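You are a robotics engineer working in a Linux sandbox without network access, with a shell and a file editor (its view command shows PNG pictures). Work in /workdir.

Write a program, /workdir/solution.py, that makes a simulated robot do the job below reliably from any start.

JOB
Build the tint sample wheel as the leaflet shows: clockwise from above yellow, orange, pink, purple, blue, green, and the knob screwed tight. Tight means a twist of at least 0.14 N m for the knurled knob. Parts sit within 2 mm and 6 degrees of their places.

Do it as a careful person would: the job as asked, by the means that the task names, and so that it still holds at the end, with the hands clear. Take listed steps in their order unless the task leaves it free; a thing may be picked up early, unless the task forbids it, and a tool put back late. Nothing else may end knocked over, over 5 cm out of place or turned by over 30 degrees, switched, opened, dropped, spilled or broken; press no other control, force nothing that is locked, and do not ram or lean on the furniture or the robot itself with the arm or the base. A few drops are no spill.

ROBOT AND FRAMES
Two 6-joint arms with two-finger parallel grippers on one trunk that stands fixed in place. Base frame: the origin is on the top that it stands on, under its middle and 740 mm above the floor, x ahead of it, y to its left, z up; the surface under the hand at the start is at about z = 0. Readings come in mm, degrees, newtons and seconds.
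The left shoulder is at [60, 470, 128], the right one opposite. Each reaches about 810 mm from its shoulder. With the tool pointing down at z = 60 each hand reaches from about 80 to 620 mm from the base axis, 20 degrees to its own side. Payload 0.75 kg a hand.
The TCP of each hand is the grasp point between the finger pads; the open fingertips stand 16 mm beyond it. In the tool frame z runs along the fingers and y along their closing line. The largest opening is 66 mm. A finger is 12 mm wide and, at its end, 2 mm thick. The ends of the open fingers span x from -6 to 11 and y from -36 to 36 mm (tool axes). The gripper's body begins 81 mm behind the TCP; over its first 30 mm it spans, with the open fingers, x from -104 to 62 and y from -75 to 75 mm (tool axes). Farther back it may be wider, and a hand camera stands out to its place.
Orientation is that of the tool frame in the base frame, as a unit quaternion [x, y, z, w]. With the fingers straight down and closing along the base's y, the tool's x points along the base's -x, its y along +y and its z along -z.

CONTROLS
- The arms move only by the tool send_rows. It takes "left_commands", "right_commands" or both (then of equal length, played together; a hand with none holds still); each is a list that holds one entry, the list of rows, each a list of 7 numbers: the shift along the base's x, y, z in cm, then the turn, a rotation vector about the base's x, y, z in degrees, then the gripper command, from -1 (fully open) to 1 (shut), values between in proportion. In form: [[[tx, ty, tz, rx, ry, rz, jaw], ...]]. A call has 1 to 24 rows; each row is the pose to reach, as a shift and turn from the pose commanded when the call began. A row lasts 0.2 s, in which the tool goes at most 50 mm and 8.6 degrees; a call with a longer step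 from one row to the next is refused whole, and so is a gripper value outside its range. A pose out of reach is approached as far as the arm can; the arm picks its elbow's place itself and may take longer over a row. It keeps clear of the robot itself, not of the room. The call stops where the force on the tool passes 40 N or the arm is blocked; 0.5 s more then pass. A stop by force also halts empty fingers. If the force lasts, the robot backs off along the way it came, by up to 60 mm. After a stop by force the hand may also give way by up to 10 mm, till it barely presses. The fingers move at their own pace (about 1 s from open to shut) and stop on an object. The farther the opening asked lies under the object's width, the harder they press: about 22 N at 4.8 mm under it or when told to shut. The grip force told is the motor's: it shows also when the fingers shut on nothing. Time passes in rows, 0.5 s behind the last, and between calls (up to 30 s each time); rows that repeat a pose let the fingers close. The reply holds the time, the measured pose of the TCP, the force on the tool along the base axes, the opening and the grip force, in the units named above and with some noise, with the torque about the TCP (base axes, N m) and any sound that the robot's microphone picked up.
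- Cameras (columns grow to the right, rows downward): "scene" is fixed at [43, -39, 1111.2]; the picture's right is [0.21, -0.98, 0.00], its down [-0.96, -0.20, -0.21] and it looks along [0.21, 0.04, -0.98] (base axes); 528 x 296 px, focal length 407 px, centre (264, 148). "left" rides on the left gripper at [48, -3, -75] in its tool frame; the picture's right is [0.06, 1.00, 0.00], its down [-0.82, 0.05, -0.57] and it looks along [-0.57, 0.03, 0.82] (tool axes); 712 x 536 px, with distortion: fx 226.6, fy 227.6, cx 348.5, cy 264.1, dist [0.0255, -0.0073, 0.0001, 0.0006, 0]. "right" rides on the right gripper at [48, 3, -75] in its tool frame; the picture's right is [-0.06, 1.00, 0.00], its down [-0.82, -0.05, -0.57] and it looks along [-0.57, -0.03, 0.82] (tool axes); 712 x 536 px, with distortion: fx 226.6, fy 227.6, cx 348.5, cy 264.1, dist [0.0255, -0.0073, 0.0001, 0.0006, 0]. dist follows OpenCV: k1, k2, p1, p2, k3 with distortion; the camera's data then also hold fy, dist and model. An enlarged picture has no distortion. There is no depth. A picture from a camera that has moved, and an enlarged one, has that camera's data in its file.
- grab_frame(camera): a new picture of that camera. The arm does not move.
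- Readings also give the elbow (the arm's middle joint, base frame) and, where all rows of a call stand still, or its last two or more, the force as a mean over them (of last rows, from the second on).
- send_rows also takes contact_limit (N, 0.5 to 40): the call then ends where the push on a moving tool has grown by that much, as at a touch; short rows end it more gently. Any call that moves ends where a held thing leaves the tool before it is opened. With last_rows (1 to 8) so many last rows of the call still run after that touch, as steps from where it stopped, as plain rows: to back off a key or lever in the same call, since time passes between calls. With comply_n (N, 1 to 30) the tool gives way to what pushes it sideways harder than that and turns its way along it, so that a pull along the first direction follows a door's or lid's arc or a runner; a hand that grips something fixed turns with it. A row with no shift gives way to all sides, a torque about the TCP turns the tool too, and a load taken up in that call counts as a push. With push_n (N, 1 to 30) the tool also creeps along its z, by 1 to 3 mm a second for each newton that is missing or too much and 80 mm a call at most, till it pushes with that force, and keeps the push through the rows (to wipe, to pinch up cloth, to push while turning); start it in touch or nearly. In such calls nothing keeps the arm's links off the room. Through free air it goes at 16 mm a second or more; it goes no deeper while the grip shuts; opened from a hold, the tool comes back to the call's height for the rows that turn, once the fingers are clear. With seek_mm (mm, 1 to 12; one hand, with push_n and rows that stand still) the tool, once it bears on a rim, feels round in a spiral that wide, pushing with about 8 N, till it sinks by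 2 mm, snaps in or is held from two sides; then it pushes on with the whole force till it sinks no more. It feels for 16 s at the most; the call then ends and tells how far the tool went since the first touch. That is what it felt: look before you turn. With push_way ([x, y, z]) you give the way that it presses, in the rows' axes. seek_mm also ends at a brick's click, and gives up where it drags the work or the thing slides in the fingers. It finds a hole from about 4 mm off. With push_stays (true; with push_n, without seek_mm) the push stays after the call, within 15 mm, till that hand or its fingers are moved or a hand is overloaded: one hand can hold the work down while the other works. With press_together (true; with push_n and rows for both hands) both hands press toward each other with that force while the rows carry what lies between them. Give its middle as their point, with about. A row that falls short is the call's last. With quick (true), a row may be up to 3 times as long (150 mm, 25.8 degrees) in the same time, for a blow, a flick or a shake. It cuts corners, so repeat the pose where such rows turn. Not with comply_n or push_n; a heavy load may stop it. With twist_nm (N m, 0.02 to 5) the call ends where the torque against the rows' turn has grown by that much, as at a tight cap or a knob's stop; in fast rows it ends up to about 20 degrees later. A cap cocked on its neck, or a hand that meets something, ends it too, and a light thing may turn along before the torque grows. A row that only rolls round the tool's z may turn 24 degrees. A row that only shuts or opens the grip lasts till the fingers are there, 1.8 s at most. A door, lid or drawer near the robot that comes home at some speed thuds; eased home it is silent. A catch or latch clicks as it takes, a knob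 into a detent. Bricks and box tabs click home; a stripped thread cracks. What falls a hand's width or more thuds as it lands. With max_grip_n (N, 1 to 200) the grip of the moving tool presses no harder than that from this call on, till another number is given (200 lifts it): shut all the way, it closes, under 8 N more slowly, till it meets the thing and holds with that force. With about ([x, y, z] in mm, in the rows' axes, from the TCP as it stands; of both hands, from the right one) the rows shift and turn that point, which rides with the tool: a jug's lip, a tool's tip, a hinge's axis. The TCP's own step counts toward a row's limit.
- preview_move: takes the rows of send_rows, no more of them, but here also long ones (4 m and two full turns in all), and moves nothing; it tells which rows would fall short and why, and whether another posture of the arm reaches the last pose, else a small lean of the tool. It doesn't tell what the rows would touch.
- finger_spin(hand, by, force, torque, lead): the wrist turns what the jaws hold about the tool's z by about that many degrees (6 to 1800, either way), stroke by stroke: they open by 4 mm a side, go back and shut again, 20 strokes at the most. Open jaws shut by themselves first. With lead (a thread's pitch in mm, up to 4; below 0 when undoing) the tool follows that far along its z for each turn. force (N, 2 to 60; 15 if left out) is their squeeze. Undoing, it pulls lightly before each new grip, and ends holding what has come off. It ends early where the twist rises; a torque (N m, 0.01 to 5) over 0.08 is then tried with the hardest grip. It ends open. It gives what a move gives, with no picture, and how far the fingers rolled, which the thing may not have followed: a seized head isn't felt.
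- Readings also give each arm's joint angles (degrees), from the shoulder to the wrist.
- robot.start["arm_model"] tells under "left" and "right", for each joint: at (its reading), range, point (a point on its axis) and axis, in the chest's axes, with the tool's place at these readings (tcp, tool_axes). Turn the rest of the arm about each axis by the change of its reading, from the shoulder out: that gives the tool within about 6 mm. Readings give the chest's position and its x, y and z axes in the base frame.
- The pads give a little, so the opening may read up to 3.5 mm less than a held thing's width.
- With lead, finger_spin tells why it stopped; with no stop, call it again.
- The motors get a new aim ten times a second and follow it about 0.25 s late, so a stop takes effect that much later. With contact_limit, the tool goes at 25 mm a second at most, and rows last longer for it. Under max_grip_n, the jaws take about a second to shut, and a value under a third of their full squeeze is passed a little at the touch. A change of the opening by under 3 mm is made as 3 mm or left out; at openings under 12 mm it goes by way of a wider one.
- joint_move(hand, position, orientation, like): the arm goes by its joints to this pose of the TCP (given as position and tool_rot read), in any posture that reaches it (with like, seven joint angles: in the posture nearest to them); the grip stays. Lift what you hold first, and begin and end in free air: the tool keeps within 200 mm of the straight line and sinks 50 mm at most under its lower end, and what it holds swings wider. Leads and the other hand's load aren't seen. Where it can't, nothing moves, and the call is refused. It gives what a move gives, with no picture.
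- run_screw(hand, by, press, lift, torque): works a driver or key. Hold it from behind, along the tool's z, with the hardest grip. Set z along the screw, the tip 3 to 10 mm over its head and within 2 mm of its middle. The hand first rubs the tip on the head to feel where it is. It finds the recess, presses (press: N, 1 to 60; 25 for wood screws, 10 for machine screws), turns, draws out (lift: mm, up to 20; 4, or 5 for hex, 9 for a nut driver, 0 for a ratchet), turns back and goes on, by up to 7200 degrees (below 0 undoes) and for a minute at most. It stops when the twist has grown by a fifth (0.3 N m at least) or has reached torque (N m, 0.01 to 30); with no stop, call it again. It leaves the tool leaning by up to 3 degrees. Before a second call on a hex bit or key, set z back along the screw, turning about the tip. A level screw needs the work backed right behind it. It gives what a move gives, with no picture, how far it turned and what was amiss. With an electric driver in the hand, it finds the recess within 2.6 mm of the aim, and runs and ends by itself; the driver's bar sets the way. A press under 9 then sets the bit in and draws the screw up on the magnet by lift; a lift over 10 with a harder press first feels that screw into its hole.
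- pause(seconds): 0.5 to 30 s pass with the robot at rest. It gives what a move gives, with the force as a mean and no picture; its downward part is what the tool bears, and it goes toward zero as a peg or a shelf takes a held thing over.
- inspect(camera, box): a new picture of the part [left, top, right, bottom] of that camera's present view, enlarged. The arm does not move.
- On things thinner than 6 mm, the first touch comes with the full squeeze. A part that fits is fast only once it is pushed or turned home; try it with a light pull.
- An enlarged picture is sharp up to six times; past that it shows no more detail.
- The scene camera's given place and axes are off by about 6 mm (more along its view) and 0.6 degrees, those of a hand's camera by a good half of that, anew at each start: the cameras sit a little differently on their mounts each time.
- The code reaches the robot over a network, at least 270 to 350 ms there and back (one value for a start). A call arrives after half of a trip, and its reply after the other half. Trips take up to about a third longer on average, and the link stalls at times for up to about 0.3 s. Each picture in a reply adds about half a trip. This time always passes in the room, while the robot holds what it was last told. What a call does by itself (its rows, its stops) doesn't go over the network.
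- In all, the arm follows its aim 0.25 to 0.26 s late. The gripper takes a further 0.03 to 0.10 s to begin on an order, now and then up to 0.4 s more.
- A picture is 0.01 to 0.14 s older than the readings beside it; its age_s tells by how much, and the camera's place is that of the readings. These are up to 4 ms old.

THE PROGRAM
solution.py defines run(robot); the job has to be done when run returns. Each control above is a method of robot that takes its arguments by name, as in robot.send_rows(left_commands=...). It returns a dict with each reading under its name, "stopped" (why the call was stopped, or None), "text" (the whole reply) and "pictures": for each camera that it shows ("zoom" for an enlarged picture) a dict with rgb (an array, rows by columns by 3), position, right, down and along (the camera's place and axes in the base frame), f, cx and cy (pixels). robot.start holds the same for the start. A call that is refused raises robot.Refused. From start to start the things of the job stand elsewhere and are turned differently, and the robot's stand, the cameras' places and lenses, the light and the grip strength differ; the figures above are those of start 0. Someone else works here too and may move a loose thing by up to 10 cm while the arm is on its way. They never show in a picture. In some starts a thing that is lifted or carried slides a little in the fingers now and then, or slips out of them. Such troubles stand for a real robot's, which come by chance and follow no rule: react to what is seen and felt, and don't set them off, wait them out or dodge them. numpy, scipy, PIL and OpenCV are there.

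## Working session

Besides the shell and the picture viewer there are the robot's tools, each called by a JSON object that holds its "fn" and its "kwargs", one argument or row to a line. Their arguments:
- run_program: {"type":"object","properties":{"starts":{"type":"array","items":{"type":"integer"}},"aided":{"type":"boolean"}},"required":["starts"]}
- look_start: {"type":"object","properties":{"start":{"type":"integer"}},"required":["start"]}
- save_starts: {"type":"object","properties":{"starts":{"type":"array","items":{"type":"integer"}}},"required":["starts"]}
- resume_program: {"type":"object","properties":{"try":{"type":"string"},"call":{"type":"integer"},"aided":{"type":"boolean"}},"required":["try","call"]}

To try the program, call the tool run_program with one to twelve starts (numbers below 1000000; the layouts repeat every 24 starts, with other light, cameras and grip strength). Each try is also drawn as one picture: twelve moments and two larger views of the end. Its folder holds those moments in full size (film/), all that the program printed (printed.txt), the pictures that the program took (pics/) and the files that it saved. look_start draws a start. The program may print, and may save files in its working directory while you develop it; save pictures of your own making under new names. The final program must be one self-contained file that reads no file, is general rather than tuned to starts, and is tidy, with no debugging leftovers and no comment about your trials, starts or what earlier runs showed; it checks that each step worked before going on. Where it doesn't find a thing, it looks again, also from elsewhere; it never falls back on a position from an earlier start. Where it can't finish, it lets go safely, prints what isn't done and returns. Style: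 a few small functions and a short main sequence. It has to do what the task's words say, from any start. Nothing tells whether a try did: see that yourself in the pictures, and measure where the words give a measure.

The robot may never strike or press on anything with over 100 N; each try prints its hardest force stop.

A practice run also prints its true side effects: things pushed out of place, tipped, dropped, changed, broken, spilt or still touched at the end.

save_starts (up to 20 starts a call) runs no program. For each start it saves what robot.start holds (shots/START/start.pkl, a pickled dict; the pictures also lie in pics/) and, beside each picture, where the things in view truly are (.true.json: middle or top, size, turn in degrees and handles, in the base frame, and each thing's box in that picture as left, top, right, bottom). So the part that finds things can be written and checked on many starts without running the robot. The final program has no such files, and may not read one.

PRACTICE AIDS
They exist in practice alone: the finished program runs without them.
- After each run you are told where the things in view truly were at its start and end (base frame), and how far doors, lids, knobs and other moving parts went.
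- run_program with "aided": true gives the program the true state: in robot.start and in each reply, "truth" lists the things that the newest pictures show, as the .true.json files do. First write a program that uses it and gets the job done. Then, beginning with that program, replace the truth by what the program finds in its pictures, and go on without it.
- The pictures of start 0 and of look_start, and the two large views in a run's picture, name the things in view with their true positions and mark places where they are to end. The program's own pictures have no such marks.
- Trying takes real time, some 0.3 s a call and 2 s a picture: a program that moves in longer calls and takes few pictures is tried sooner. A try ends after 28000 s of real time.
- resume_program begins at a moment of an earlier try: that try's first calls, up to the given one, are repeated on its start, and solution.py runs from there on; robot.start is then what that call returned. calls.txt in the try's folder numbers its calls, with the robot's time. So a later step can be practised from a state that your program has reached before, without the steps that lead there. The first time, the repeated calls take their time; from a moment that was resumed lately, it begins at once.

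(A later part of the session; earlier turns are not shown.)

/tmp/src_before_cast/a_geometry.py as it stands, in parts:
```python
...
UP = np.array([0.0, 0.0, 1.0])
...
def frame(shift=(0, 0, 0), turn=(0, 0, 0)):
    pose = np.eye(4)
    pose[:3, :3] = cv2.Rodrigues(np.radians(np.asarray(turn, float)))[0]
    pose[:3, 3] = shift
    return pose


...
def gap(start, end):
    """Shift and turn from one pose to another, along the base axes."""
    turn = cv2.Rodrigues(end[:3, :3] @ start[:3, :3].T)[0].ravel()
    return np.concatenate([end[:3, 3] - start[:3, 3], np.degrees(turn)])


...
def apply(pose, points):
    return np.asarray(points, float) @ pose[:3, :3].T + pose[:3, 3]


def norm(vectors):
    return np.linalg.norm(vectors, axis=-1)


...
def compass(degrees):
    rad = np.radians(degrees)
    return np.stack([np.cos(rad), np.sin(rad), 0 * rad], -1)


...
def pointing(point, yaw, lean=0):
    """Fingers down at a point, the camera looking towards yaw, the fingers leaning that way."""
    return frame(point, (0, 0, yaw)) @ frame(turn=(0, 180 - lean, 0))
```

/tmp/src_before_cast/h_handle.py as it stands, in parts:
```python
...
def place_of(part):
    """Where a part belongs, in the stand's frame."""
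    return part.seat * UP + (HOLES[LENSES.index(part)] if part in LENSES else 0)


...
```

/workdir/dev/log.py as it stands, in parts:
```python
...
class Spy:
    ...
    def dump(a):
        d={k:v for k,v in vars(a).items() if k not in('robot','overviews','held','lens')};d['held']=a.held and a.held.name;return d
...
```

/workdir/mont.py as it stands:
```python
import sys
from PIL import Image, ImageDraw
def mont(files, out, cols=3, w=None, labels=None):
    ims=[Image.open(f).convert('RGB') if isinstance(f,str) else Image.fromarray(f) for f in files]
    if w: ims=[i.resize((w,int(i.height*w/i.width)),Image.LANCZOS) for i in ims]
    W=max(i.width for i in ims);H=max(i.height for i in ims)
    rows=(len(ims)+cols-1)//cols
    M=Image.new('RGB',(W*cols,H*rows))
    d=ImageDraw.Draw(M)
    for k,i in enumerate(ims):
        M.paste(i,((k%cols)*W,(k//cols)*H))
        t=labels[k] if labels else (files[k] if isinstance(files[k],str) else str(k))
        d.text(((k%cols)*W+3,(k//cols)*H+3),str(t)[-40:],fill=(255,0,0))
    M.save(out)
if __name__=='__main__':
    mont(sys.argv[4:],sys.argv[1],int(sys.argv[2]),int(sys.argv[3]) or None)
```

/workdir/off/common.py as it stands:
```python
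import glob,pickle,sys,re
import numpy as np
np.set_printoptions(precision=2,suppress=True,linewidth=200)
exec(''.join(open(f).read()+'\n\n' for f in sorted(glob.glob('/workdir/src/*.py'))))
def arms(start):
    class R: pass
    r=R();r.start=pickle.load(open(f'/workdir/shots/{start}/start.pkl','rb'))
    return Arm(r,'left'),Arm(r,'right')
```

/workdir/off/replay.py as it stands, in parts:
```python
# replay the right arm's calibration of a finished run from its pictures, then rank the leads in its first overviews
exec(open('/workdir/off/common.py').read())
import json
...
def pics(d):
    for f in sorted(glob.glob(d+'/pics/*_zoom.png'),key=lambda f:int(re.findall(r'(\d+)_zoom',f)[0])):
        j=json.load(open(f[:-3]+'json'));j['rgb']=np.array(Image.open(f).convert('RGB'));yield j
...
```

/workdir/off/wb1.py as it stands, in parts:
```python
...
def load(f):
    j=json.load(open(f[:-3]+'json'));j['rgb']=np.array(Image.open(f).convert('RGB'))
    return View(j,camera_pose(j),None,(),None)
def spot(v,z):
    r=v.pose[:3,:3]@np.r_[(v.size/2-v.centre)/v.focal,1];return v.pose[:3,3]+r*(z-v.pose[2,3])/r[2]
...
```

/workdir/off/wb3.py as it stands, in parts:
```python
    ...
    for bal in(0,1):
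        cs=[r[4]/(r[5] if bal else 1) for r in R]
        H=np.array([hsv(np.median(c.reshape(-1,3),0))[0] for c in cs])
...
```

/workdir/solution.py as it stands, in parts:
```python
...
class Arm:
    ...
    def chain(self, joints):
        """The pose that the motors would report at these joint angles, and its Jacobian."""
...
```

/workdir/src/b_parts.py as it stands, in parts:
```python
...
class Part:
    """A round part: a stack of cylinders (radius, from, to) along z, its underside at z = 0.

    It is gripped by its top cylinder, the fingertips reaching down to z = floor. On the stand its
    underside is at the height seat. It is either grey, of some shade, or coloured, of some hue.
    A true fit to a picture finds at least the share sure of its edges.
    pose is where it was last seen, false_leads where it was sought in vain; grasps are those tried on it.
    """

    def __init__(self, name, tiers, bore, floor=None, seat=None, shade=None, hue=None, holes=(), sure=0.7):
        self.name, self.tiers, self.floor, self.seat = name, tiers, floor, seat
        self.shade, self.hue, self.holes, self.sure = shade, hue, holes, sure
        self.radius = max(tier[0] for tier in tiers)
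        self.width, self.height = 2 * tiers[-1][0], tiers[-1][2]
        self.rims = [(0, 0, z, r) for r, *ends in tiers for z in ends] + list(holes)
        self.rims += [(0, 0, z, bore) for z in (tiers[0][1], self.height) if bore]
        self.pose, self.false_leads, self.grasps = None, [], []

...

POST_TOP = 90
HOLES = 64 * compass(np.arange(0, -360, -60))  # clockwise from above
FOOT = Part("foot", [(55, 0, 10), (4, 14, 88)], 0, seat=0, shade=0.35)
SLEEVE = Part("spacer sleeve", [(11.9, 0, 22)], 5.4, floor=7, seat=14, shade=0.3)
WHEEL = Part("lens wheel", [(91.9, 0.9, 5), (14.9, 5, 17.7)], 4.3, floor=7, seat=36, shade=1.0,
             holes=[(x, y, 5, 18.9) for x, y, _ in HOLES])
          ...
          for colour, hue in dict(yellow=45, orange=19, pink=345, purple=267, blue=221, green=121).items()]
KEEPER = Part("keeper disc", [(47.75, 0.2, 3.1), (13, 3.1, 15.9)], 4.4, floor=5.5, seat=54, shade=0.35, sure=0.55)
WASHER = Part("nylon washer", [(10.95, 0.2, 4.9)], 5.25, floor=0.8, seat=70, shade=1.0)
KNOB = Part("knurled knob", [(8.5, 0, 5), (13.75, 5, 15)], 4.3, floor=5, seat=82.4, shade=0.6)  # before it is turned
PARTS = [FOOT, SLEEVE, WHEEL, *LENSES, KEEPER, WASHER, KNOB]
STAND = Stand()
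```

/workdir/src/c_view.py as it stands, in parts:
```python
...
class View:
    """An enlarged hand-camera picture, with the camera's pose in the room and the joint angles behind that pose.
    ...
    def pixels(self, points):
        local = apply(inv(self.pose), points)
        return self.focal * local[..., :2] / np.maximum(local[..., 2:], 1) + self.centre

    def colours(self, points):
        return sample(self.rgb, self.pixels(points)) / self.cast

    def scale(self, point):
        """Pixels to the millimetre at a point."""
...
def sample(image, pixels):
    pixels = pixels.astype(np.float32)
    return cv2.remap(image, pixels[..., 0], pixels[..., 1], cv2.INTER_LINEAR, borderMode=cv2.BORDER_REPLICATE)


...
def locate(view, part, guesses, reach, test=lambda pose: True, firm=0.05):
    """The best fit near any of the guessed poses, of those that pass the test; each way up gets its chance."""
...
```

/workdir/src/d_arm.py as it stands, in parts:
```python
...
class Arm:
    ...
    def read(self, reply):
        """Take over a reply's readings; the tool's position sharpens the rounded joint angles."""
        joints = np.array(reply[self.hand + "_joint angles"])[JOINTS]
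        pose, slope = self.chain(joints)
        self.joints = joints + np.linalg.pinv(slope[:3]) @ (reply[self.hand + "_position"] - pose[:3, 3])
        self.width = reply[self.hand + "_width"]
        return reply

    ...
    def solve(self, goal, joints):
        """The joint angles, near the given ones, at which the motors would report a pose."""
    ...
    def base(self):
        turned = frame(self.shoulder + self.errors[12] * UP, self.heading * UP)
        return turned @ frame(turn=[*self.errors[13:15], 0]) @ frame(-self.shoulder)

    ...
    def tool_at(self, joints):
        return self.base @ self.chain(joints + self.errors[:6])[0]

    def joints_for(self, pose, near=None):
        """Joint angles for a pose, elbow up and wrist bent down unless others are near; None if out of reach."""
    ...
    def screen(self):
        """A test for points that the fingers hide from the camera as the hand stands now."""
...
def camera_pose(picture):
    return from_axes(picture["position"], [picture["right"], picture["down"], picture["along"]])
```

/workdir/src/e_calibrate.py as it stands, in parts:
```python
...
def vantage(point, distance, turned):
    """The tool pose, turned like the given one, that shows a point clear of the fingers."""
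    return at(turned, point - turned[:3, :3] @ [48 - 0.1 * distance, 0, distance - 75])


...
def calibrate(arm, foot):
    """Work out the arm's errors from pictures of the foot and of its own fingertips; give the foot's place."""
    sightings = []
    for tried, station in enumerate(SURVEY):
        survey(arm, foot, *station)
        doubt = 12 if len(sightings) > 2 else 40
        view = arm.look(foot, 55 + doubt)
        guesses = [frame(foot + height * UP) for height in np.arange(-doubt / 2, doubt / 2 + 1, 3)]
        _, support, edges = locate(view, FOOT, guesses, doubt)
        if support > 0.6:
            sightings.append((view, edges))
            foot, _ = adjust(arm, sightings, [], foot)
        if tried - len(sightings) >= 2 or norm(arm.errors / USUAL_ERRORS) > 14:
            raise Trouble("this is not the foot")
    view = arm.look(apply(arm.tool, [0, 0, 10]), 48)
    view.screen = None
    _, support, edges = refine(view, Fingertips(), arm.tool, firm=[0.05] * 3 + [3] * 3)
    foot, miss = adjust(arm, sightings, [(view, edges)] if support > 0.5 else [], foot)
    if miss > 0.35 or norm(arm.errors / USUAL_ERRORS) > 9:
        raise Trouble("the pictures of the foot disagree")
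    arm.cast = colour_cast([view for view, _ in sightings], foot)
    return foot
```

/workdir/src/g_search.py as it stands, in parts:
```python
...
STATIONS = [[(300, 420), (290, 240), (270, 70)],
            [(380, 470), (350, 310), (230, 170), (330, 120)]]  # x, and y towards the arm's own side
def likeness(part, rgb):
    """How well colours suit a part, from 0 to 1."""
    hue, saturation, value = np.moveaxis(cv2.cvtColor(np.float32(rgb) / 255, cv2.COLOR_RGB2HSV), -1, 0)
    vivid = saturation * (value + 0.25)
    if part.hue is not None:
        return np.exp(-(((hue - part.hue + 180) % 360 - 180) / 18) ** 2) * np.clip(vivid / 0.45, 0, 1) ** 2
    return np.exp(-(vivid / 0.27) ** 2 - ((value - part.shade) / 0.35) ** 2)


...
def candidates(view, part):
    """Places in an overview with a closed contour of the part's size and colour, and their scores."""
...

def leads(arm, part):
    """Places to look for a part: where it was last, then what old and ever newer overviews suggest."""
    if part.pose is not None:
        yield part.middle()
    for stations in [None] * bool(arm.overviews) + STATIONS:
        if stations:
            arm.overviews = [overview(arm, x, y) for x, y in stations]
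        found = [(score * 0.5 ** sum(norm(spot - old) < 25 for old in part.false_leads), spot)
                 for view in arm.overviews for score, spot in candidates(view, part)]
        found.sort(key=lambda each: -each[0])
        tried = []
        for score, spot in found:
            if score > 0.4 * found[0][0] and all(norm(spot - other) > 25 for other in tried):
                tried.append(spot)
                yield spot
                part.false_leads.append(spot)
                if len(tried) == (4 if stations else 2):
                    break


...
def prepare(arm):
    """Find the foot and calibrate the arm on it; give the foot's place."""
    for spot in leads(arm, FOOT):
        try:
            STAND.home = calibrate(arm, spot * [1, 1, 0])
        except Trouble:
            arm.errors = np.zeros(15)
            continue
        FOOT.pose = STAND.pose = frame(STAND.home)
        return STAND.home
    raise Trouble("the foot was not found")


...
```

```bash
cd /workdir && head -c 700 shots/18/pics/000_scene.true.json; cat > off/ov1.py <<'E'
# collect the late overviews of the right arm (keeper on the stand) with calibrated poses
exec(open('/workdir/off/common.py').read())
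import json,os
from PIL import Image
def files(d): return sorted(glob.glob(d+'/pics/*_zoom.png'),key=lambda f:int(re.findall(r'(\d+)_zoom',f)[0]))
def pic(f,rgb=True):
    j=json.load(open(f[:-3]+'json'))
    if rgb: j['rgb']=np.array(Image.open(f).convert('RGB'))
    return j
for d in sys.argv[1:]:
  try:
    n=int(d.split('start')[1]);L,R=arms(n%24);fs=files(d);P=map(pic,fs)
    def mk(p,*hiding):
        g=camera_pose(p)@inv(R.mount)
        near=R.joints_for(R.base@g)
        R.joints=R.solve(g,near if near is not None else R.joints)
        return View(p,R.tool_at(R.joints)@R.eye,R.screen(),hiding,R.joints,R.cast)
    R.look=lambda point,radius,*hiding:mk(next(P),*hiding);survey=lambda *a:None;travel=lambda *a:None
    STAND.pose=None;FOOT.pose=None;FOOT.false_leads=[];STAND.places={FOOT:np.zeros(3)}
    foot=prepare(R)
    sets=[];last=-5
    for i,f in enumerate(fs):
        p=pic(f,False);t=camera_pose(p)@inv(R.mount)
        for k,st in enumerate(STATIONS):
            for m,(x,y) in enumerate(st):
                pt=np.array([x,-y,0.]);g=gap(t,vantage(pt,350,pointing(pt,90)))
                if norm(g[:3])<45 and norm(g[3:])<10 and p['f']<400:
                    if m==0: sets.append([])
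                    if sets: sets[-1].append(f)
    out=[]
    for s in sets[1:]:
        if len(s)<3: continue
        STAND.places={p:place_of(p) for p in PARTS[:-2]}
        vs=[mk(pic(f)) for f in s];STAND.pose=frame(foot)
        pose,sup,_=locate(vs[-1],STAND,[STAND.pose@frame(turn=(0,0,y)) for y in range(-30,30,6)],20,firm=[0.05]*3+[1,1,0.05])
        kp=vs[-1].colours(apply(pose,57*UP+30*compass(np.arange(0,360,15))[None])).mean()
        if sup>0.3 and kp<125: out.append((s,[(v.pose,v.joints) for v in vs],pose))
    pickle.dump(dict(errors=R.errors,cast=R.cast,foot=foot,sets=out,n=n),open('/tmp/ov/'+os.path.basename(d)+'.pkl','wb'))
    print(d,foot,len(sets),len(out),flush=True)
  except Exception as e: print(d,'fail',repr(e))
E
mkdir -p /tmp/ov; (OMP_NUM_THREADS=1 python3 off/ov1.py runs/049_* runs/047_* runs/042_* > /tmp/ov_a.txt 2>&1 &  OMP_NUM_THREADS=1 python3 off/ov1.py runs/03[45]_* runs/02[78]_* > /tmp/ov_b.txt 2>&1; wait); cat /tmp/ov_a.txt /tmp/ov_b.txt
```

```text
{"time_s": 0.0, "things": [{"name": "spacer sleeve", "centre": [280.0, 110.0, 23.0], "size": [24.0, 24.0, 22.0], "yaw": -80.0, "tilt": 0, "foot_top_z": [12.0, 34.0], "box": [236, 172, 246, 183]}, {"name": "lens wheel", "centre": [275.0, 267.0, 24.0], "size": [184.0, 184.0, 18.0], "yaw": 1.0, "tilt": 3, "foot_top_z": [10.0, 38.0], "box": [152, 161, 220, 228]}, {"name": "yellow sample lens", "centre": [339.0, -325.0, 21.0], "size": [43.0, 43.0, 17.0], "yaw": -90.0, "tilt": 0, "foot_top_z": [12.0, 29.0], "box": [374, 113, 389, 128]}, {"name": "orange sample lens", "centre": [229.0, -197.0, 15.0], "size": [43.0, 43.0, 17.0], "yaw": -61.0, "tilt": 24, "foot_top_z": [-4.0, 34.0], "box": [344, 160,runs/049_start36 [361.09 -45.58   0.  ] 2 1
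runs/049_start37 [311.3  -37.55   0.  ] 1 0
runs/049_start38 [312.5  -44.36   0.  ] 2 1
runs/049_start39 fail Trouble('the foot was not found')
runs/049_start40 [324.09 -54.13   0.  ] 1 0
runs/049_start41 [316.95 -49.31   0.  ] 6 4
runs/047_start18 [359.7  -40.46   0.  ] 3 1
runs/047_start19 [312.44 -46.54   0.  ] 1 0
runs/047_start20 [306.76 -47.47   0.  ] 2 1
runs/047_start21 [356.1  -47.42   0.  ] 2 1
runs/047_start22 [310.89 -41.25   0.  ] 7 5
runs/047_start23 [368.69 -53.31   0.  ] 2 1
runs/042_start12 [360.17 -45.36   0.  ] 2 1
runs/042_start13 [311.88 -38.51   0.  ] 2 0
runs/042_start14 [311.49 -43.64   0.  ] 2 0
runs/042_start15 [333.13 -24.56   0.  ] 2 0
runs/042_start16 [323.66 -53.22   0.  ] 1 0
runs/042_start17 [317.75 -49.16   0.  ] 2 1
runs/034_start27 [311.71 -53.08   0.  ] 2 1
runs/034_start31 [309.   -46.99   0.  ] 3 2
runs/034_start33 [366.78 -46.67   0.  ] 1 0
runs/034_start34 [356.55 -42.99   0.  ] 2 0
runs/034_start48 [360.67 -43.46   0.  ] 3 1
runs/034_start49 [308.98 -42.     0.  ] 4 1
runs/035_start24 [359.88 -42.56   0.  ] 6 2
runs/035_start51 [312.27 -53.2    0.  ] 7 0
runs/035_start53 [366.59 -48.22   0.  ] 15 2
runs/035_start54 [357.64 -48.43   0.  ] 8 1
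runs/027_start29 [365.72 -48.79   0.  ] 2 1
runs/027_start3 [312.01 -53.71   0.  ] 3 1
runs/027_start30 [357.53 -48.63   0.  ] 3 1
runs/027_start32 fail Trouble('the foot was not found')
runs/027_start35 [295.41 -35.06   0.  ] 1 0
runs/027_start7 [310.46 -46.25   0.  ] 2 1
runs/028_start24 fail Trouble('the foot was not found')
runs/028_start25 [309.13 -42.32   0.  ] 5 0
runs/028_start26 [322.37 -44.36   0.  ] 7 1
runs/028_start28 [306.19 -42.67   0.  ] 8 3
```

```bash
cd /workdir && grep -h "adjust [0-9] 1" runs/02[78]*/log.txt runs/03[45]*/log.txt runs/04[14]*/log.txt | sed 's/.*), \(.*\)) size/\1/' | sed 's/np.float64//' | tr '\n' ';'; echo; grep -c "! calibrate" runs/02[78]*/log.txt runs/03[45]*/log.txt runs/04[14]*/log.txt | grep -v ":0"; grep -A14 "> prepare" runs/044*/log.txt | cut -c1-220 | head -50; python3 - <<'E'
import glob,json,re
from mont import mont
fs=sorted(glob.glob('runs/049_start39/pics/*_zoom.png'),key=lambda f:int(re.findall(r'(\d+)_zoom',f)[0]))
mont(fs[:32],'/tmp/m.png',8,200)
E
```

```text
[29]    adjust 9 1 [-0.    0.04  0.03 -1.42 -1.23 -3.25 -1.2  -4.05  4.33 -0.19 -0.01 -0.14 -0.4  -0.25 -0.09] (array([365.69, -48.9 ,   0.  ]), (0.14367709466439518));[51]    adjust 9 1 [-0.    1.21 -0.09 -4.86  0.53  0.61 -1.14 -3.35  4.71  0.32  0.19 -0.17  0.97 -0.19 -0.47] (array([369.83, -33.93,   0.  ]), (0.1266883508631062));[29]    adjust 9 1 [ 0.   -0.41  0.01 -3.92  1.86 -0.26  0.2   0.58  1.44  0.29 -0.05 -0.56 -1.82 -0.16  0.47] (array([312.01, -53.7 ,   0.  ]), (0.13816986275370632));[50]    adjust 9 1 [-0.   -0.52  0.74  1.77 -0.92 -3.67 -4.18  1.46  8.02  0.25 -0.1   0.12 -0.14  0.07  0.09] (array([304.08, -48.26,   0.  ]), (0.11964466182442891));[29]    adjust 9 1 [-0.    0.67 -0.37 -1.65  2.21 -1.8  -3.42  0.15  7.44  0.05 -0.3   0.5  -0.03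  0.26 -0.12] (array([357.78, -48.61,   0.  ]), (0.13941576901445868));[51]    adjust 9 1 [-0.   -0.46  0.15 -1.42  0.72  1.41  0.94  4.46  4.85  0.39  0.15  0.12 -2.84  0.16  0.27] (array([360.33, -40.66,   0.  ]), (0.11944212402414767));[41]    adjust 9 1 [-0.   -0.17 -0.06 -0.11  1.27 -1.45 -1.43 -5.07  4.73 -0.06  0.13  0.4  -1.84  0.47  0.43] (array([354.86, -44.44,   0.  ]), (0.15929577928094046));[62]    adjust 9 1 [-0.    0.04 -0.97 -1.69 -3.67 -0.14 -3.41  3.28  7.51  0.09  0.12 -0.22 -1.08  0.06  0.62] (array([378.08, -41.44,   0.  ]), (0.19164090967142455));[30]    adjust 9 1 [ 0.    0.33 -0.28  4.43  1.5   3.01  2.72  0.19 -0.49 -0.22  0.34 -0.2  -1.58  0.63  0.08] (array([295.27, -35.04,   0.  ]), (0.19149776939957389));[50]    adjust 9 1 [-0.   -0.59  0.42  1.93  1.13  1.17 -0.53  0.34  2.41  0.48 -0.29  0.17 -1.31  0.19  0.13] (array([298.17, -48.29,   0.  ]), (0.11515045646773439));[30]    adjust 9 1 [ 0.    0.9  -0.19 -0.97  0.53  0.01 -1.31 -0.21  5.73  0.06  0.    0.11 -0.02  0.41 -0.39] (array([310.47, -46.26,   0.  ]), (0.13839898236699028));[51]    adjust 9 1 [ 0.   -0.27 -0.46  1.23  0.64 -0.66 -5.02 -0.6  -4.38  0.17  0.28  0.02 -4.21  0.14  0.18] (array([305.22, -46.39,   0.  ]), (0.11571761986543815));[48]    adjust 9 1 [-0.    0.7  -0.23  0.65 -0.77 -5.29 -4.    1.47  3.03 -0.03  0.07  0.54  0.    0.57 -0.06] (array([360.09, -41.99,   0.  ]), (0.18166932065336375));[69]    adjust 9 1 [ 0.    0.19 -0.01  2.65  0.26 -1.28  2.16  2.04 -3.73  0.25  0.32  0.07 -2.53 -0.47  0.07] (array([350.08, -51.99,   0.  ]), (0.15344472232065332));[29]    adjust 9 1 [ 0.   -0.51  0.39  1.11 -1.09  2.08  5.21 -3.44 -6.47  0.39  0.42  0.65 -0.64 -0.24  0.08] (array([308.98, -42.76,   0.  ]), (0.1363744194748841));[49]    adjust 9 1 [ 0.   -0.52 -0.32 -2.12  0.41  3.32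  6.31 -0.8  -3.96 -0.3   0.04  0.02 -0.9   0.65  0.51] (array([317.08, -39.61,   0.  ]), (0.13551881416364914));[29]    adjust 9 1 [-0.    0.47 -0.42  0.08 -3.25 -2.81 -3.44  0.03  4.55 -0.35  0.24 -0.35 -0.85  0.48  0.08] (array([322.75, -44.18,   0.  ]), (0.1948103828164369));[49]    adjust 9 1 [-0.   -0.17 -0.36  2.09  0.38 -1.22  1.15 -0.05 -0.36  0.26 -0.2   0.25 -2.94  0.07  0.15] (array([303.15, -49.2 ,   0.  ]), (0.14908159456842632));[29]    adjust 9 1 [ 0.   -0.53  0.43  0.62 -0.07  2.75  3.38 -4.02 -1.97 -0.15  0.11  0.46  0.44  0.04  0.41] (array([306.23, -42.87,   0.  ]), (0.15003779514156515));[49]    adjust 9 1 [-0.    0.3   0.62  0.75 -1.97  1.2   0.24 -5.44  7.87 -0.09  0.45 -0.01  0.85 -0.15 -0.24] (array([310.4, -46.5,   0. ]), (0.14590012684073464));(0.14547873317099166) 2.9;(0.11954870021163125) 4.2;(0.13493539598766882) 2.7;(0.11321995760074632) 2.0;(0.16225048513018892) 2.3;(0.1545545530862264) 2.7;(0.1280734975877055) 3.3;(0.09690253776770837) 3.1;(0.17376838164850933) 2.9;(0.13214395508665105) 2.4;(0.1302894872848271) 1.9;(0.11742975026921788) 3.1;(0.17000495320879003) 3.3;(0.10059775532954637) 2.4;(0.15031666445842257) 2.7;(0.09852879267669976) 2.6;(0.15836477727138293) 2.2;(0.10863664688396434) 2.7;(0.12076163948431586) 1.8;(0.08322862069689758) 2.3;(0.15401838005137664) 3.2;(0.15556052155875225) 1.7;(0.13124290998004184) 2.2;(0.16168509058272262) 3.1;(0.16782181218811645) 2.5;(0.11624460936058514) 2.8;(0.13763305415517305) 1.8;(0.12238693135427788) 2.5;(0.24216950581169117) 4.4;(0.13161445145832976) 3.5;
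runs/027_start32/log.txt:1
runs/028_start24/log.txt:1
runs/034_start31/log.txt:1
runs/035_start54/log.txt:1
runs/044_start15/log.txt:1
[1] > prepare right
[10] > calibrate right [ 462.2 -250.2    0. ]
[12]    locate foot sup 0.24 n 44 <[ 443.47 -247.25  -16.18] z[ 0.   -0.01  1.  ]> d [-18.73   2.95 -17.18   0.62   0.14   0.  ]
[14]    adjust 1 0  (array([ 416.9 , -224.57,    0.  ]), np.float64(0.12822459152829285)) size 3.2
[16]    adjust 2 0  (array([ 402.8 , -227.16,    0.  ]), np.float64(0.11692693238778422)) size 10.1
[18]    locate foot sup 0.70 n 153 <[ 412.07 -230.47    6.72] z[-0.07 -0.01  1.  ]> d [ 9.27 -3.31  5.72  0.5  -4.21  0.  ]
[18]    adjust 3 0  (array([ 404.63, -217.12,    0.  ]), np.float64(0.11590838873740059)) size 13.7
[20]    locate foot sup 0.60 n 138 <[ 409.21 -211.46   -6.16] z[-0.06  0.04  1.  ]> d [ 4.58  5.66 -6.16 -2.33 -3.37  0.  ]
[22]    adjust 4 0  (array([ 425.78, -214.66,    0.  ]), np.float64(0.42959916742934057)) size 36.8
[22] ! calibrate Trouble('this is not the foot')
[22] > calibrate right [389.6 -41.2   0. ]
[24]    locate foot sup 0.66 n 126 <[380.09 -41.49  -3.89] z[-0.05  0.03  1.  ]> d [-9.51 -0.29 -4.89 -1.48 -3.09  0.  ]
[24]    adjust 1 0  (array([359.84, -33.37,   0.  ]), np.float64(0.1764246320322633)) size 1.7
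[26]    adjust 2 0  (array([317.62, -39.14,   0.  ]), np.float64(0.2277966251041754)) size 12.0
[28]    adjust 3 0  (array([331.88, -27.32,   0.  ]), np.float64(0.19786792904791453)) size 5.7
--
[42] > prepare left
[42] > calibrate left [333.04 -24.92   0.  ]
[44]    adjust 1 0  (array([367.03, -51.68,   0.  ]), np.float64(0.07534259125511182)) size 0.9
[46]    adjust 2 0  (array([375.35, -46.76,   0.  ]), np.float64(0.10093000745191867)) size 2.3
[48]    adjust 3 0  (array([371.54, -39.95,   0.  ]), np.float64(0.09869931784651824)) size 3.1
[50]    adjust 4 0  (array([373.24, -41.05,   0.  ]), np.float64(0.09497407420201336)) size 3.7
[52]    adjust 5 0  (array([373.47, -40.22,   0.  ]), np.float64(0.12259799780050885)) size 3.3
[54]    adjust 6 0  (array([373.36, -40.19,   0.  ]), np.float64(0.11529634032143252)) size 3.4
[56]    adjust 7 0  (array([373.52, -39.87,   0.  ]), np.float64(0.11585180795937837)) size 3.4
[58]    adjust 8 0  (array([373.3 , -39.98,   0.  ]), np.float64(0.12236958901193826)) size 3.4
[60]    adjust 9 0  (array([373.22, -39.92,   0.  ]), np.float64(0.12392857299056101)) size 3.4
[61]    adjust 9 1 [ 0.   -0.11 -0.23 -2.05 -1.94  3.86  6.27  1.89 -5.95 -0.01 -0.02  0.07 -3.    0.21  0.24] (array([373.2 , -40.14,   0.  ]), np.float64(0.13161445145832976)) size 3.5
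[61] < calibrate [373.2  -40.14   0.  ]
[61] > fit left spacer sleeve
[61] > is_seated left spacer sleeve
```

View /tmp/m.png

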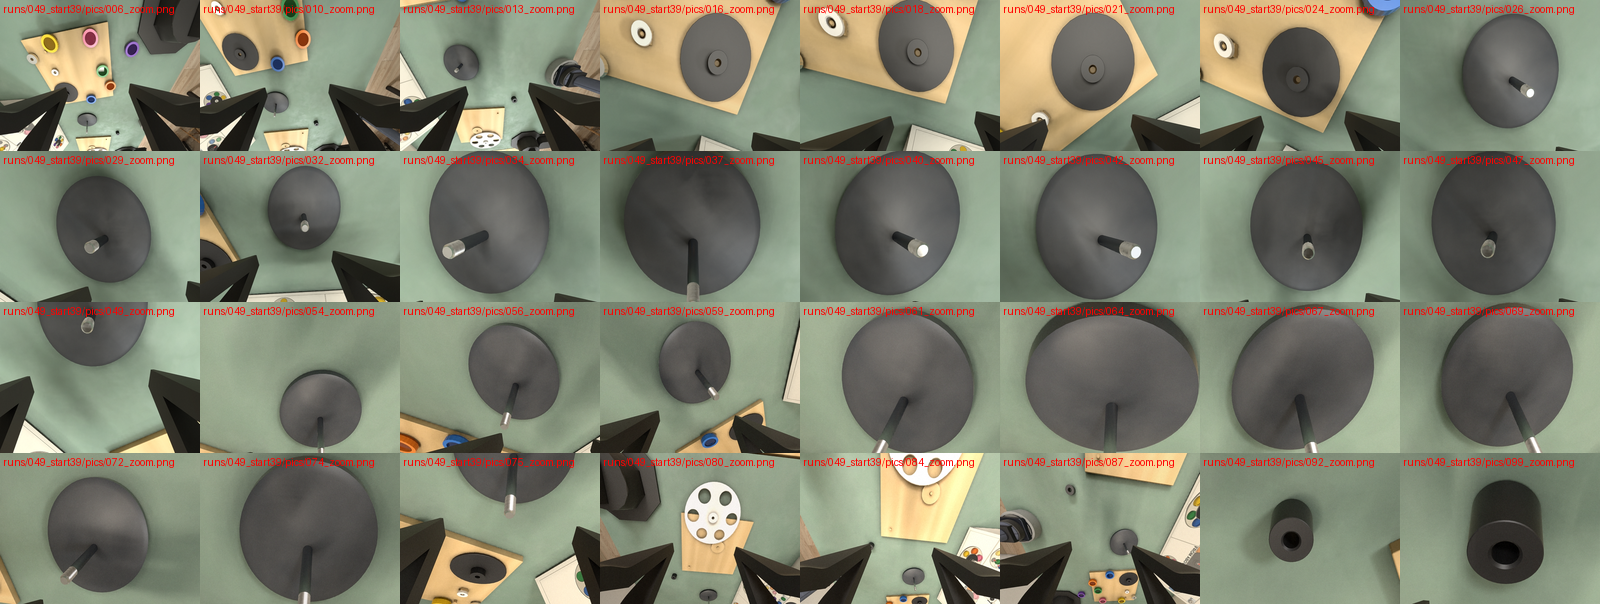

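```bash
cd /workdir && python3 - <<'E'
import glob,re
for f in sorted(glob.glob('runs/03[45]*/log.txt')+glob.glob('runs/04[14]*/log.txt')):
    for blk in open(f).read().split('> calibrate')[1:]:
        blk=re.split(r'[<!] calibrate',blk)[0]+'';ok='adjust 9' in blk or 'adjust 8' in blk
        s=re.findall(r'size ([\d.]+)',blk)
        if not ok or max(map(float,s))>4.5: print(f[5:16],blk.split()[0],ok,s,re.findall(r'sup ([\d.]+)',blk))
E
sed -n 12,36p runs/044*/log.txt | cut -c1-200
cat > off/ov2.py <<'E'
exec(open('/workdir/off/common.py').read())
import json,os
from PIL import Image
def pic(f):
    j=json.load(open(f[:-3]+'json'));j['rgb']=np.array(Image.open(f).convert('RGB'));return j
def truth(n,name):
    for c in('scene','right','left'):
        for t in json.load(open(f'shots/{n%24}/pics/000_{c}.true.json'))['things']:
            if t['name']==name: return np.array(t['centre'],float)
def variant(lo,hi,w):
    def f(part,rgb):
        hue, saturation, value = np.moveaxis(cv2.cvtColor(np.float32(rgb) / 255, cv2.COLOR_RGB2HSV), -1, 0)
        vivid = saturation * (value + 0.25)
        return np.exp(-(vivid / w) ** 2 - ((value - np.clip(value,lo,hi)) / 0.35) ** 2)
    return f
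V=[variant(.6,.6,.27),variant(.55,1,.27),variant(.55,1,.4)]
for f in sorted(glob.glob('/tmp/ov/04*.pkl')+glob.glob('/tmp/ov/034*.pkl')+glob.glob('/tmp/ov/027*.pkl')):
    D=pickle.load(open(f,'rb'));L,R=arms(D['n']%24);R.errors=D['errors'];t=truth(D['n'],'knurled knob')
    if t is None: continue
    for s,ps,pose in D['sets']:
        STAND.places={p:place_of(p) for p in PARTS[:-1]};STAND.pose=pose;vs=[]
        for fn,(p,j) in zip(s,ps):
            R.joints=j;R.width=32;vs.append(View(pic(fn),p,R.screen(),[STAND],j,D['cast']))
        row=[]
        for likeness in V:
            c=sorted([x for v in vs for x in candidates(v,KNOB)],key=lambda x:-x[0]);u=[]
            for sc,p in c:
                if all(norm(p-q)>25 for _,q in u): u.append((sc,p))
            k=[i for i,(sc,p) in enumerate(u) if norm((p-t)[:2])<35]
            kind=lambda p:'W' if norm((p-pose[:3,3])[:2])<95 else 'L' if p[0]>pose[0,3]+150 and abs(p[1]+85)<260 else 'o'
            row.append(f"{k[0]:2d} {u[k[0]][0]:.2f} {''.join(kind(p) for _,p in u[:k[0]]):10}" if k else '--')
        print(f[8:-4],len(s),*row,sep=' | ',flush=True)
E
python3 off/ov2.py
```

```text
034_start31 right False ['2.8', '21.4'] []
034_start48 right True ['0.6', '5.0', '7.0', '3.5', '3.6', '3.1', '2.9', '2.9', '2.9', '2.9'] []
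035_start24 right True ['0.6', '4.8', '6.1', '5.6', '3.1', '3.0', '3.0', '2.9', '2.9', '3.3'] []
035_start54 right False ['2.9', '21.5'] []
044_start15 right False ['3.2', '10.1', '13.7', '36.8'] ['0.24', '0.70', '0.60']
044_start15 right True ['1.7', '12.0', '5.7', '5.3', '5.0', '4.5', '4.5', '4.5', '4.5', '4.4'] ['0.66']
[24]    locate foot sup 0.66 n 126 <[380.09 -41.49  -3.89] z[-0.05  0.03  1.  ]> d [-9.51 -0.29 -4.89 -1.48 -3.09  0.  ]
[24]    adjust 1 0  (array([359.84, -33.37,   0.  ]), np.float64(0.1764246320322633)) size 1.7
[26]    adjust 2 0  (array([317.62, -39.14,   0.  ]), np.float64(0.2277966251041754)) size 12.0
[28]    adjust 3 0  (array([331.88, -27.32,   0.  ]), np.float64(0.19786792904791453)) size 5.7
[30]    adjust 4 0  (array([332.67, -24.08,   0.  ]), np.float64(0.20623605306027565)) size 5.3
[32]    adjust 5 0  (array([332.3 , -25.38,   0.  ]), np.float64(0.22939062846910466)) size 5.0
[34]    adjust 6 0  (array([332.31, -25.4 ,   0.  ]), np.float64(0.26668902434904185)) size 4.5
[36]    adjust 7 0  (array([332.39, -25.42,   0.  ]), np.float64(0.24006081158137013)) size 4.5
[38]    adjust 8 0  (array([332.63, -25.38,   0.  ]), np.float64(0.23038254982183748)) size 4.5
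[40]    adjust 9 0  (array([332.51, -25.37,   0.  ]), np.float64(0.2192944369773184)) size 4.5
[41]    adjust 9 1 [-0.   -0.    0.35  7.81  1.87 -1.51  0.48 -0.96  0.76  0.06  0.02  0.46  2.83 -0.31 -0.35] (array([333.04, -24.92,   0.  ]), np.float64(0.24216950581169117)) size 4.4
[41] < calibrate [333.04 -24.92   0.  ]
[42] > prepare left
[42] > calibrate left [333.04 -24.92   0.  ]
[44]    adjust 1 0  (array([367.03, -51.68,   0.  ]), np.float64(0.07534259125511182)) size 0.9
[46]    adjust 2 0  (array([375.35, -46.76,   0.  ]), np.float64(0.10093000745191867)) size 2.3
[48]    adjust 3 0  (array([371.54, -39.95,   0.  ]), np.float64(0.09869931784651824)) size 3.1
[50]    adjust 4 0  (array([373.24, -41.05,   0.  ]), np.float64(0.09497407420201336)) size 3.7
[52]    adjust 5 0  (array([373.47, -40.22,   0.  ]), np.float64(0.12259799780050885)) size 3.3
[54]    adjust 6 0  (array([373.36, -40.19,   0.  ]), np.float64(0.11529634032143252)) size 3.4
[56]    adjust 7 0  (array([373.52, -39.87,   0.  ]), np.float64(0.11585180795937837)) size 3.4
[58]    adjust 8 0  (array([373.3 , -39.98,   0.  ]), np.float64(0.12236958901193826)) size 3.4
[60]    adjust 9 0  (array([373.22, -39.92,   0.  ]), np.float64(0.12392857299056101)) size 3.4
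[61]    adjust 9 1 [ 0.   -0.11 -0.23 -2.05 -1.94  3.86  6.27  1.89 -5.95 -0.01 -0.02  0.07 -3.    0.21  0.24] (array([373.2 , -40.14,   0.  ]), np.float64(0.13161445145832976)) size 3.5
[61] < calibrate [373.2  -40.14   0.  ]
027_start29 | 3 |  0 0.35            |  0 0.63            |  0 0.66           
027_start3 | 3 |  0 0.27            |  3 0.32 WWW        |  4 0.34 WWWW      
027_start30 | 3 |  0 0.44            |  0 0.58            |  0 0.62           
027_start7 | 3 |  0 0.39            |  0 0.61            |  0 0.66           
034_start27 | 3 |  0 0.28            |  2 0.35 WW         |  2 0.36 WW        
034_start31 | 3 |  0 0.35            |  0 0.62            |  0 0.67           
034_start31 | 3 | -- | -- | --
034_start48 | 3 |  0 0.47            |  0 0.52            |  0 0.55           
034_start49 | 3 |  0 0.24            |  0 0.63            |  0 0.68           
042_start12 | 3 |  0 0.39            |  0 0.56            |  0 0.60           
042_start17 | 3 |  6 0.18 WWLWLL     |  1 0.59 W          |  0 0.69           
047_start18 | 3 |  0 0.41            |  0 0.44            |  0 0.48           
047_start20 | 3 |  0 0.46            |  0 0.63            |  0 0.68           
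047_start21 | 3 |  0 0.40            |  0 0.56            |  0 0.61           
047_start22 | 3 |  0 0.54            |  0 0.59            |  1 0.62 o         
047_start22 | 4 |  0 0.64            |  0 0.66            |  0 0.69           
047_start22 | 3 |  0 0.48            |  0 0.59            |  1 0.62 o         
047_start22 | 3 |  0 0.47            |  0 0.60            |  0 0.63           
047_start22 | 4 |  0 0.64            |  0 0.66            |  0 0.69           
047_start23 | 3 |  0 0.41            |  0 0.50            |  0 0.53           
049_start36 | 3 |  0 0.30            |  0 0.56            |  0 0.61           
049_start38 | 3 |  0 0.32            |  0 0.64            |  0 0.69           
049_start41 | 3 |  5 0.18 LLLWW      |  1 0.58 W          |  1 0.64 W         
049_start41 | 3 |  8 0.16 LWLWLWWW   |  1 0.54 W          |  1 0.59 W         
049_start41 | 4 |  5 0.17 LLWLo      |  0 0.62            |  0 0.69           
049_start41 | 3 |  4 0.18 LWLL       |  0 0.60            |  0 0.66           
```

```bash
cd /workdir && cp -r src /tmp/src_v3 && python3 - <<'E'
def sub(f,a,b):
    s=open(f).read(); assert s.count(a)==1,(f,a,s.count(a)); open(f,'w').write(s.replace(a,b))
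sub('src/c_view.py','''    def colours(self, points):
        return sample(self.rgb, self.pixels(points)) / self.cast
''','''    def colours(self, points):
        """The colours at some points without the cast; overexposed white stays white."""
        return np.minimum(sample(self.rgb, self.pixels(points)) / self.cast, 255 / np.max(self.cast))
''')
sub('src/b_parts.py','It is either grey, of some shade, or coloured, of some hue.','It is either grey, within a range of shades, or coloured, of some hue.')
sub('src/b_parts.py','seat=None, shade=None,','seat=None, shades=None,')
sub('src/b_parts.py','self.shade, self.hue, self.holes, self.sure = shade, hue','self.shades, self.hue, self.holes, self.sure = shades, hue')
sub('src/b_parts.py','POST_TOP = 90\n','DARK, WHITE, SHINY = (0.3, 0.35), (0.85, 1.0), (0.55, 1.0)\nPOST_TOP = 90\n')
sub('src/b_parts.py','seat=0, shade=0.35','seat=0, shades=DARK')
sub('src/b_parts.py','seat=14, shade=0.3','seat=14, shades=DARK')
sub('src/b_parts.py','seat=36, shade=1.0','seat=36, shades=WHITE')
sub('src/b_parts.py','seat=54, shade=0.35','seat=54, shades=DARK')
sub('src/b_parts.py','seat=70, shade=1.0','seat=70, shades=WHITE')
sub('src/b_parts.py','seat=82.4, shade=0.6)  # before it is turned','seat=82.4, shades=SHINY)  # not yet turned')
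sub('src/g_search.py','((value - part.shade) / 0.35)','((value - np.clip(value, *part.shades)) / 0.35)')
sub('src/g_search.py','''def leads(arm, part):
''','''def promise(part, spot):
    """The weight of a lead: halved for each look there in vain, and on the wheel if the part was never carried."""
    return 0.5 ** (sum(norm(spot - old) < 25 for old in part.false_leads) + (spot[2] > WHEEL.seat and not part.grasps))


def leads(arm, part):
''')
sub('src/g_search.py','''        found = [(score * 0.5 ** sum(norm(spot - old) < 25 for old in part.false_leads), spot)
                 for view''','''        found = [(score * promise(part, spot), spot)
                 for view''')
sub('src/g_search.py','    for spot in leads(arm, FOOT):','    for spot in itertools.chain(leads(arm, FOOT), leads(arm, FOOT)):')
sub('src/e_calibrate.py','USUAL_ERRORS) > 14','USUAL_ERRORS) > 18')
E
sed -i 's|cs=\[r\[4\]/(r\[5\] if bal else 1) for r in R\]|cs=[np.minimum(r[4]/r[5],255/r[5].max()) if bal else r[4] for r in R]|' off/wb3.py; python3 off/wb3.py | grep "bal 1"
python3 - <<'E'
s=open('/workdir/off/ov2.py').read()
s=s.replace("V=[variant(.6,.6,.27),variant(.55,1,.27),variant(.55,1,.4)]","")
s=s.replace("for likeness in V:","for part in (KNOB,WASHER):\n            t=truth(D['n'],part.name)\n            if t is None: continue")
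s=s.replace("[x for v in vs for x in candidates(v,KNOB)]","[(x*promise(part,p),p) for v in vs for x,p in candidates(v,part)]")
open('/workdir/off/ov3.py','w').write(s)
E
python3 off/ov3.py; python3 build.py && awk 'length>120{print FILENAME": "FNR}' solution.py
```

```text
spacer sleeve  76 bal 1 hue  viv [0.02 0.02 0.04 0.09 0.09] own [0.75 0.78 0.89] riv [0.01 0.03 0.04] margin 0.73
lens wheel     53 bal 1 hue  viv [0.   0.   0.09 0.11 0.12] own [0.66 0.78 0.84] riv [0.03 0.05 0.07] margin 0.62
yellow lens    81 bal 1 hue [-5. -4. -2. -0.  0.] viv [0.53 0.58 0.64 0.76 0.89] own [0.7  0.81 0.97] riv [0.12 0.14 0.15] margin 0.59
orange lens    85 bal 1 hue [-2. -1.  0.  2.  4.] viv [0.53 0.57 0.64 0.82 0.86] own [0.66 0.87 0.94] riv [0.21 0.29 0.4 ] margin 0.26
pink lens      86 bal 1 hue [-3. -2.  0.  4.  6.] viv [0.32 0.35 0.42 0.48 0.5 ] own [0.61 0.66 0.82] riv [0.02 0.03 0.05] margin 0.59
purple lens    91 bal 1 hue [-5. -4. -2.  7. 15.] viv [0.16 0.22 0.34 0.41 0.47] own [0.38 0.48 0.62] riv [0. 0. 0.] margin 0.38
blue lens      84 bal 1 hue [-8. -4.  2.  5.  7.] viv [0.27 0.33 0.42 0.51 0.53] own [0.61 0.7  0.84] riv [0. 0. 0.] margin 0.61
green lens     80 bal 1 hue [-9. -6. -1.  8.  9.] viv [0.19 0.21 0.24 0.34 0.36] own [0.3  0.34 0.42] riv [0. 0. 0.] margin 0.29
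keeper disc    51 bal 1 hue  viv [0.   0.01 0.03 0.05 0.06] own [0.77 0.83 0.91] riv [0.01 0.01 0.02] margin 0.75
nylon washer   52 bal 1 hue  viv [0.   0.   0.08 0.11 0.12] own [0.53 0.69 0.81] riv [0.02 0.04 0.05] margin 0.51
knurled knob   61 bal 1 hue  viv [0.   0.   0.07 0.09 0.1 ] own [0.78 0.85 0.89] riv [0.02 0.06 0.07] margin 0.76
027_start29 | 3 |  0 0.63            | 73 0.06 oWWLLWoLooooLooooooLWoWoLooLoLooLoooWoooooooooooooooLoooooooooooooooooWoL
027_start3 | 3 |  0 0.32            | 112 0.04 WoWLWLLLWLLLLLoWooWLLoWWLLWoWooooooooooLooooooooooLoooooLoooooWoooWooooooooooooooooooooooooLoooooooooooooooLWLoL
027_start30 | 3 |  0 0.58            | 100 0.06 oLLWLWLLLoooWLLWoLoWoLooooooooooooooooWoWoooooooooLooooLooooooooLooooooooooWoWooLLooooooooooooLooooL
027_start7 | 3 |  0 0.61            | 45 0.06 oWLLWLWWLLooLLoLLLoLoLooLWWWoooWLoooooWoLLoWo
034_start27 | 3 |  0 0.35            | 144 0.05 oWWWWLLLWoLWLLoWoLoLLoLoWooooooLooooWoooooooLooooooLooLLoooooooooooLooooooooooooooooooooooLWoooooLoooWoooLoooooooooooooooWLooooLoooooooWoooooooo
034_start31 | 3 |  0 0.62            | 91 0.05 oWWWWLLLLoLoWLWoooLoooWooWoooWLooooooWoooooWoooLWooooooooooLooooLoooooooLooooooLooooooooooo
034_start31 | 3 | -- | 79 0.05 oLWWWWWLWLWLLLoooooWoWooLoooooooLoWooooLooooooooooooWoooooWooooLLooooLooooooooo
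034_start48 | 3 |  0 0.52            | 88 0.05 oLWWWLLLWLooLLoooLoLLoLLLoLoWLooooLoooLooWoooooooooooooLLooooLoooooLoWooooooooooooWooooo
034_start49 | 3 |  0 0.63            | 222 0.04 oLWLLWLLoLWLLLoooLoWooLLoooooWoooooooLooLooooLooooLoLooooooooooWoooooooooooooooooooWoooooLoWLWooooooooooooooooooooooLooooooooLooooooLoooooooooooLooooooWooooooooooLoooLoooooooWoooooLooooooLWooooLooooWWooooooooooooooWoLoLooL
042_start12 | 3 |  0 0.56            | 113 0.04 oLWLooLWooLoLoooWooooooLWWoooooooooooWoWoooooooLoooooooooLooooooooooooooWWooooooWoWooooooooooLoooooooooooLWoooooo
042_start17 | 3 |  0 0.78            | 95 0.05 oLWWWWLLLLWLWLLLWoLWoooooLoooLoooLoWLLooooooooooooooooLoooLoooooooooooooooooooooooooooooooLoooW
047_start18 | 3 |  0 0.44            | 103 0.05 oWWoLWoLooLLoooooooooooLWLoLoooooooooWWoWoWooooWooooooooooooooooooooooooooooooooLWoooooooooooooooWooooo
047_start20 | 3 |  0 0.63            | 90 0.04 oLLWWLLWLWLLLLLoWoLLWLoWoWWLoWooooWooooooooLooLooooWoooooooooooooooooooooooooooooWoooLoooo
047_start21 | 3 |  0 0.56            | 163 0.03 oWWLWWWLLoooooLoLooooooooooWoooWWoLooLooooooooooooooooooooooooooWoooooooooooooooooWoooooooooooooooooooooooWoooooWoooooooooooLoooWooooooooooLLoWoooooWooWLoooooooooo
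047_start22 | 3 |  0 0.59            |  0 0.62           
047_start22 | 4 |  0 0.66            |  0 0.55           
047_start22 | 3 |  0 0.59            |  0 0.59           
047_start22 | 3 |  0 0.60            | 57 0.05 oWWWLLLLWWLLLWoWLoLLWLooooooooooLooooLooLoLoLooooooooooLo
047_start22 | 4 |  0 0.66            | 34 0.06 oLLWLLWLLLLLLWLLLWLLWLLoLWLWWooooo
047_start23 | 3 |  0 0.52            | 114 0.04 oWLLLoooWooooWLooLoooooooooLoooLooWoooWooWooooooooooooLooLLoooLoooooooooooooooooooLoWoooooooooLooooooooLoooooooooo
049_start36 | 3 |  0 0.56            | 19 0.10 oLLLWLooLWooooooooL
049_start38 | 3 |  0 0.64            | 146 0.04 oLLWWLLWLLLoLLLWLooLLWLooLoWWoLooWooLooooLoooLLoWoooLoooLooooooooooooooLooooooooooooLLooooooooLoooooooooooooooLoooooooooooooooLooWoooooooooooooooo
049_start41 | 3 |  0 0.67            |  1 0.50 o         
049_start41 | 3 |  0 0.62            | 164 0.05 oLWWLWLLLoLoooWWoooooooooWoooooLLWWooWooooooooLWoooooLooooLoooooooooLWoooLooooooooooooLLoooLoooooooooLoooooWooLoooooooooooLooLooooWooooooooooooooooooooooooooooooooo
049_start41 | 4 |  0 0.72            | 31 0.09 oLWWLLLLLLLoLoWoLoLLooooLLooLoo
049_start41 | 3 |  0 0.69            | 205 0.04 oLWWLWLLWooLLLooWWoLoooWooooooooLoooLooooooooLoLooooooooooWoooLoooWoooooooWoooooooooooooooooooooooooooooooooooooooooooooooooLooooLoooooooooooLooooooooWoWoooooooooooooLWooooWooooooooooWoooooooWooWoooooooooo
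1282 lines
```

```bash
cd /workdir && cp solution.py /tmp/clean_v4.py && md5sum solution.py && diff /tmp/clean_v3.py solution.py
```

```text
d47499693760b3f5988fb52e097844b7  solution.py
94c94
<     underside is at the height seat. It is either grey, of some shade, or coloured, of some hue.
---
>     underside is at the height seat. It is either grey, within a range of shades, or coloured, of some hue.
99c99
<     def __init__(self, name, tiers, bore, floor=None, seat=None, shade=None, hue=None, holes=(), sure=0.7):
---
>     def __init__(self, name, tiers, bore, floor=None, seat=None, shades=None, hue=None, holes=(), sure=0.7):
101c101
<         self.shade, self.hue, self.holes, self.sure = shade, hue, holes, sure
---
>         self.shades, self.hue, self.holes, self.sure = shades, hue, holes, sure
183a184
> DARK, WHITE, SHINY = (0.3, 0.35), (0.85, 1.0), (0.55, 1.0)
186,188c187,189
< FOOT = Part("foot", [(55, 0, 10), (4, 14, 88)], 0, seat=0, shade=0.35)
< SLEEVE = Part("spacer sleeve", [(11.9, 0, 22)], 5.4, floor=7, seat=14, shade=0.3)
< WHEEL = Part("lens wheel", [(91.9, 0.9, 5), (14.9, 5, 17.7)], 4.3, floor=7, seat=36, shade=1.0,
---
> FOOT = Part("foot", [(55, 0, 10), (4, 14, 88)], 0, seat=0, shades=DARK)
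> SLEEVE = Part("spacer sleeve", [(11.9, 0, 22)], 5.4, floor=7, seat=14, shades=DARK)
> WHEEL = Part("lens wheel", [(91.9, 0.9, 5), (14.9, 5, 17.7)], 4.3, floor=7, seat=36, shades=WHITE,
192,194c193,195
< KEEPER = Part("keeper disc", [(47.75, 0.2, 3.1), (13, 3.1, 15.9)], 4.4, floor=5.5, seat=54, shade=0.35, sure=0.55)
< WASHER = Part("nylon washer", [(10.95, 0.2, 4.9)], 5.25, floor=0.8, seat=70, shade=1.0)
< KNOB = Part("knurled knob", [(8.5, 0, 5), (13.75, 5, 15)], 4.3, floor=5, seat=82.4, shade=0.6)  # before it is turned
---
> KEEPER = Part("keeper disc", [(47.75, 0.2, 3.1), (13, 3.1, 15.9)], 4.4, floor=5.5, seat=54, shades=DARK, sure=0.55)
> WASHER = Part("nylon washer", [(10.95, 0.2, 4.9)], 5.25, floor=0.8, seat=70, shades=WHITE)
> KNOB = Part("knurled knob", [(8.5, 0, 5), (13.75, 5, 15)], 4.3, floor=5, seat=82.4, shades=SHINY)  # not yet turned
222c223,224
<         return sample(self.rgb, self.pixels(points)) / self.cast
---
>         """The colours at some points without the cast; overexposed white stays white."""
>         return np.minimum(sample(self.rgb, self.pixels(points)) / self.cast, 255 / np.max(self.cast))
640c642
<         if tried - len(sightings) >= 2 or norm(arm.errors / USUAL_ERRORS) > 14:
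---
>         if tried - len(sightings) >= 2 or norm(arm.errors / USUAL_ERRORS) > 18:
743c745
<     return np.exp(-(vivid / 0.27) ** 2 - ((value - part.shade) / 0.35) ** 2)
---
>     return np.exp(-(vivid / 0.27) ** 2 - ((value - np.clip(value, *part.shades)) / 0.35) ** 2)
776a779,783
> def promise(part, spot):
>     """The weight of a lead: halved for each look there in vain, and on the wheel if the part was never carried."""
>     return 0.5 ** (sum(norm(spot - old) < 25 for old in part.false_leads) + (spot[2] > WHEEL.seat and not part.grasps))
> 
> 
784c791
<         found = [(score * 0.5 ** sum(norm(spot - old) < 25 for old in part.false_leads), spot)
---
>         found = [(score * promise(part, spot), spot)
866c873
<     for spot in leads(arm, FOOT):
---
>     for spot in itertools.chain(leads(arm, FOOT), leads(arm, FOOT)):
```

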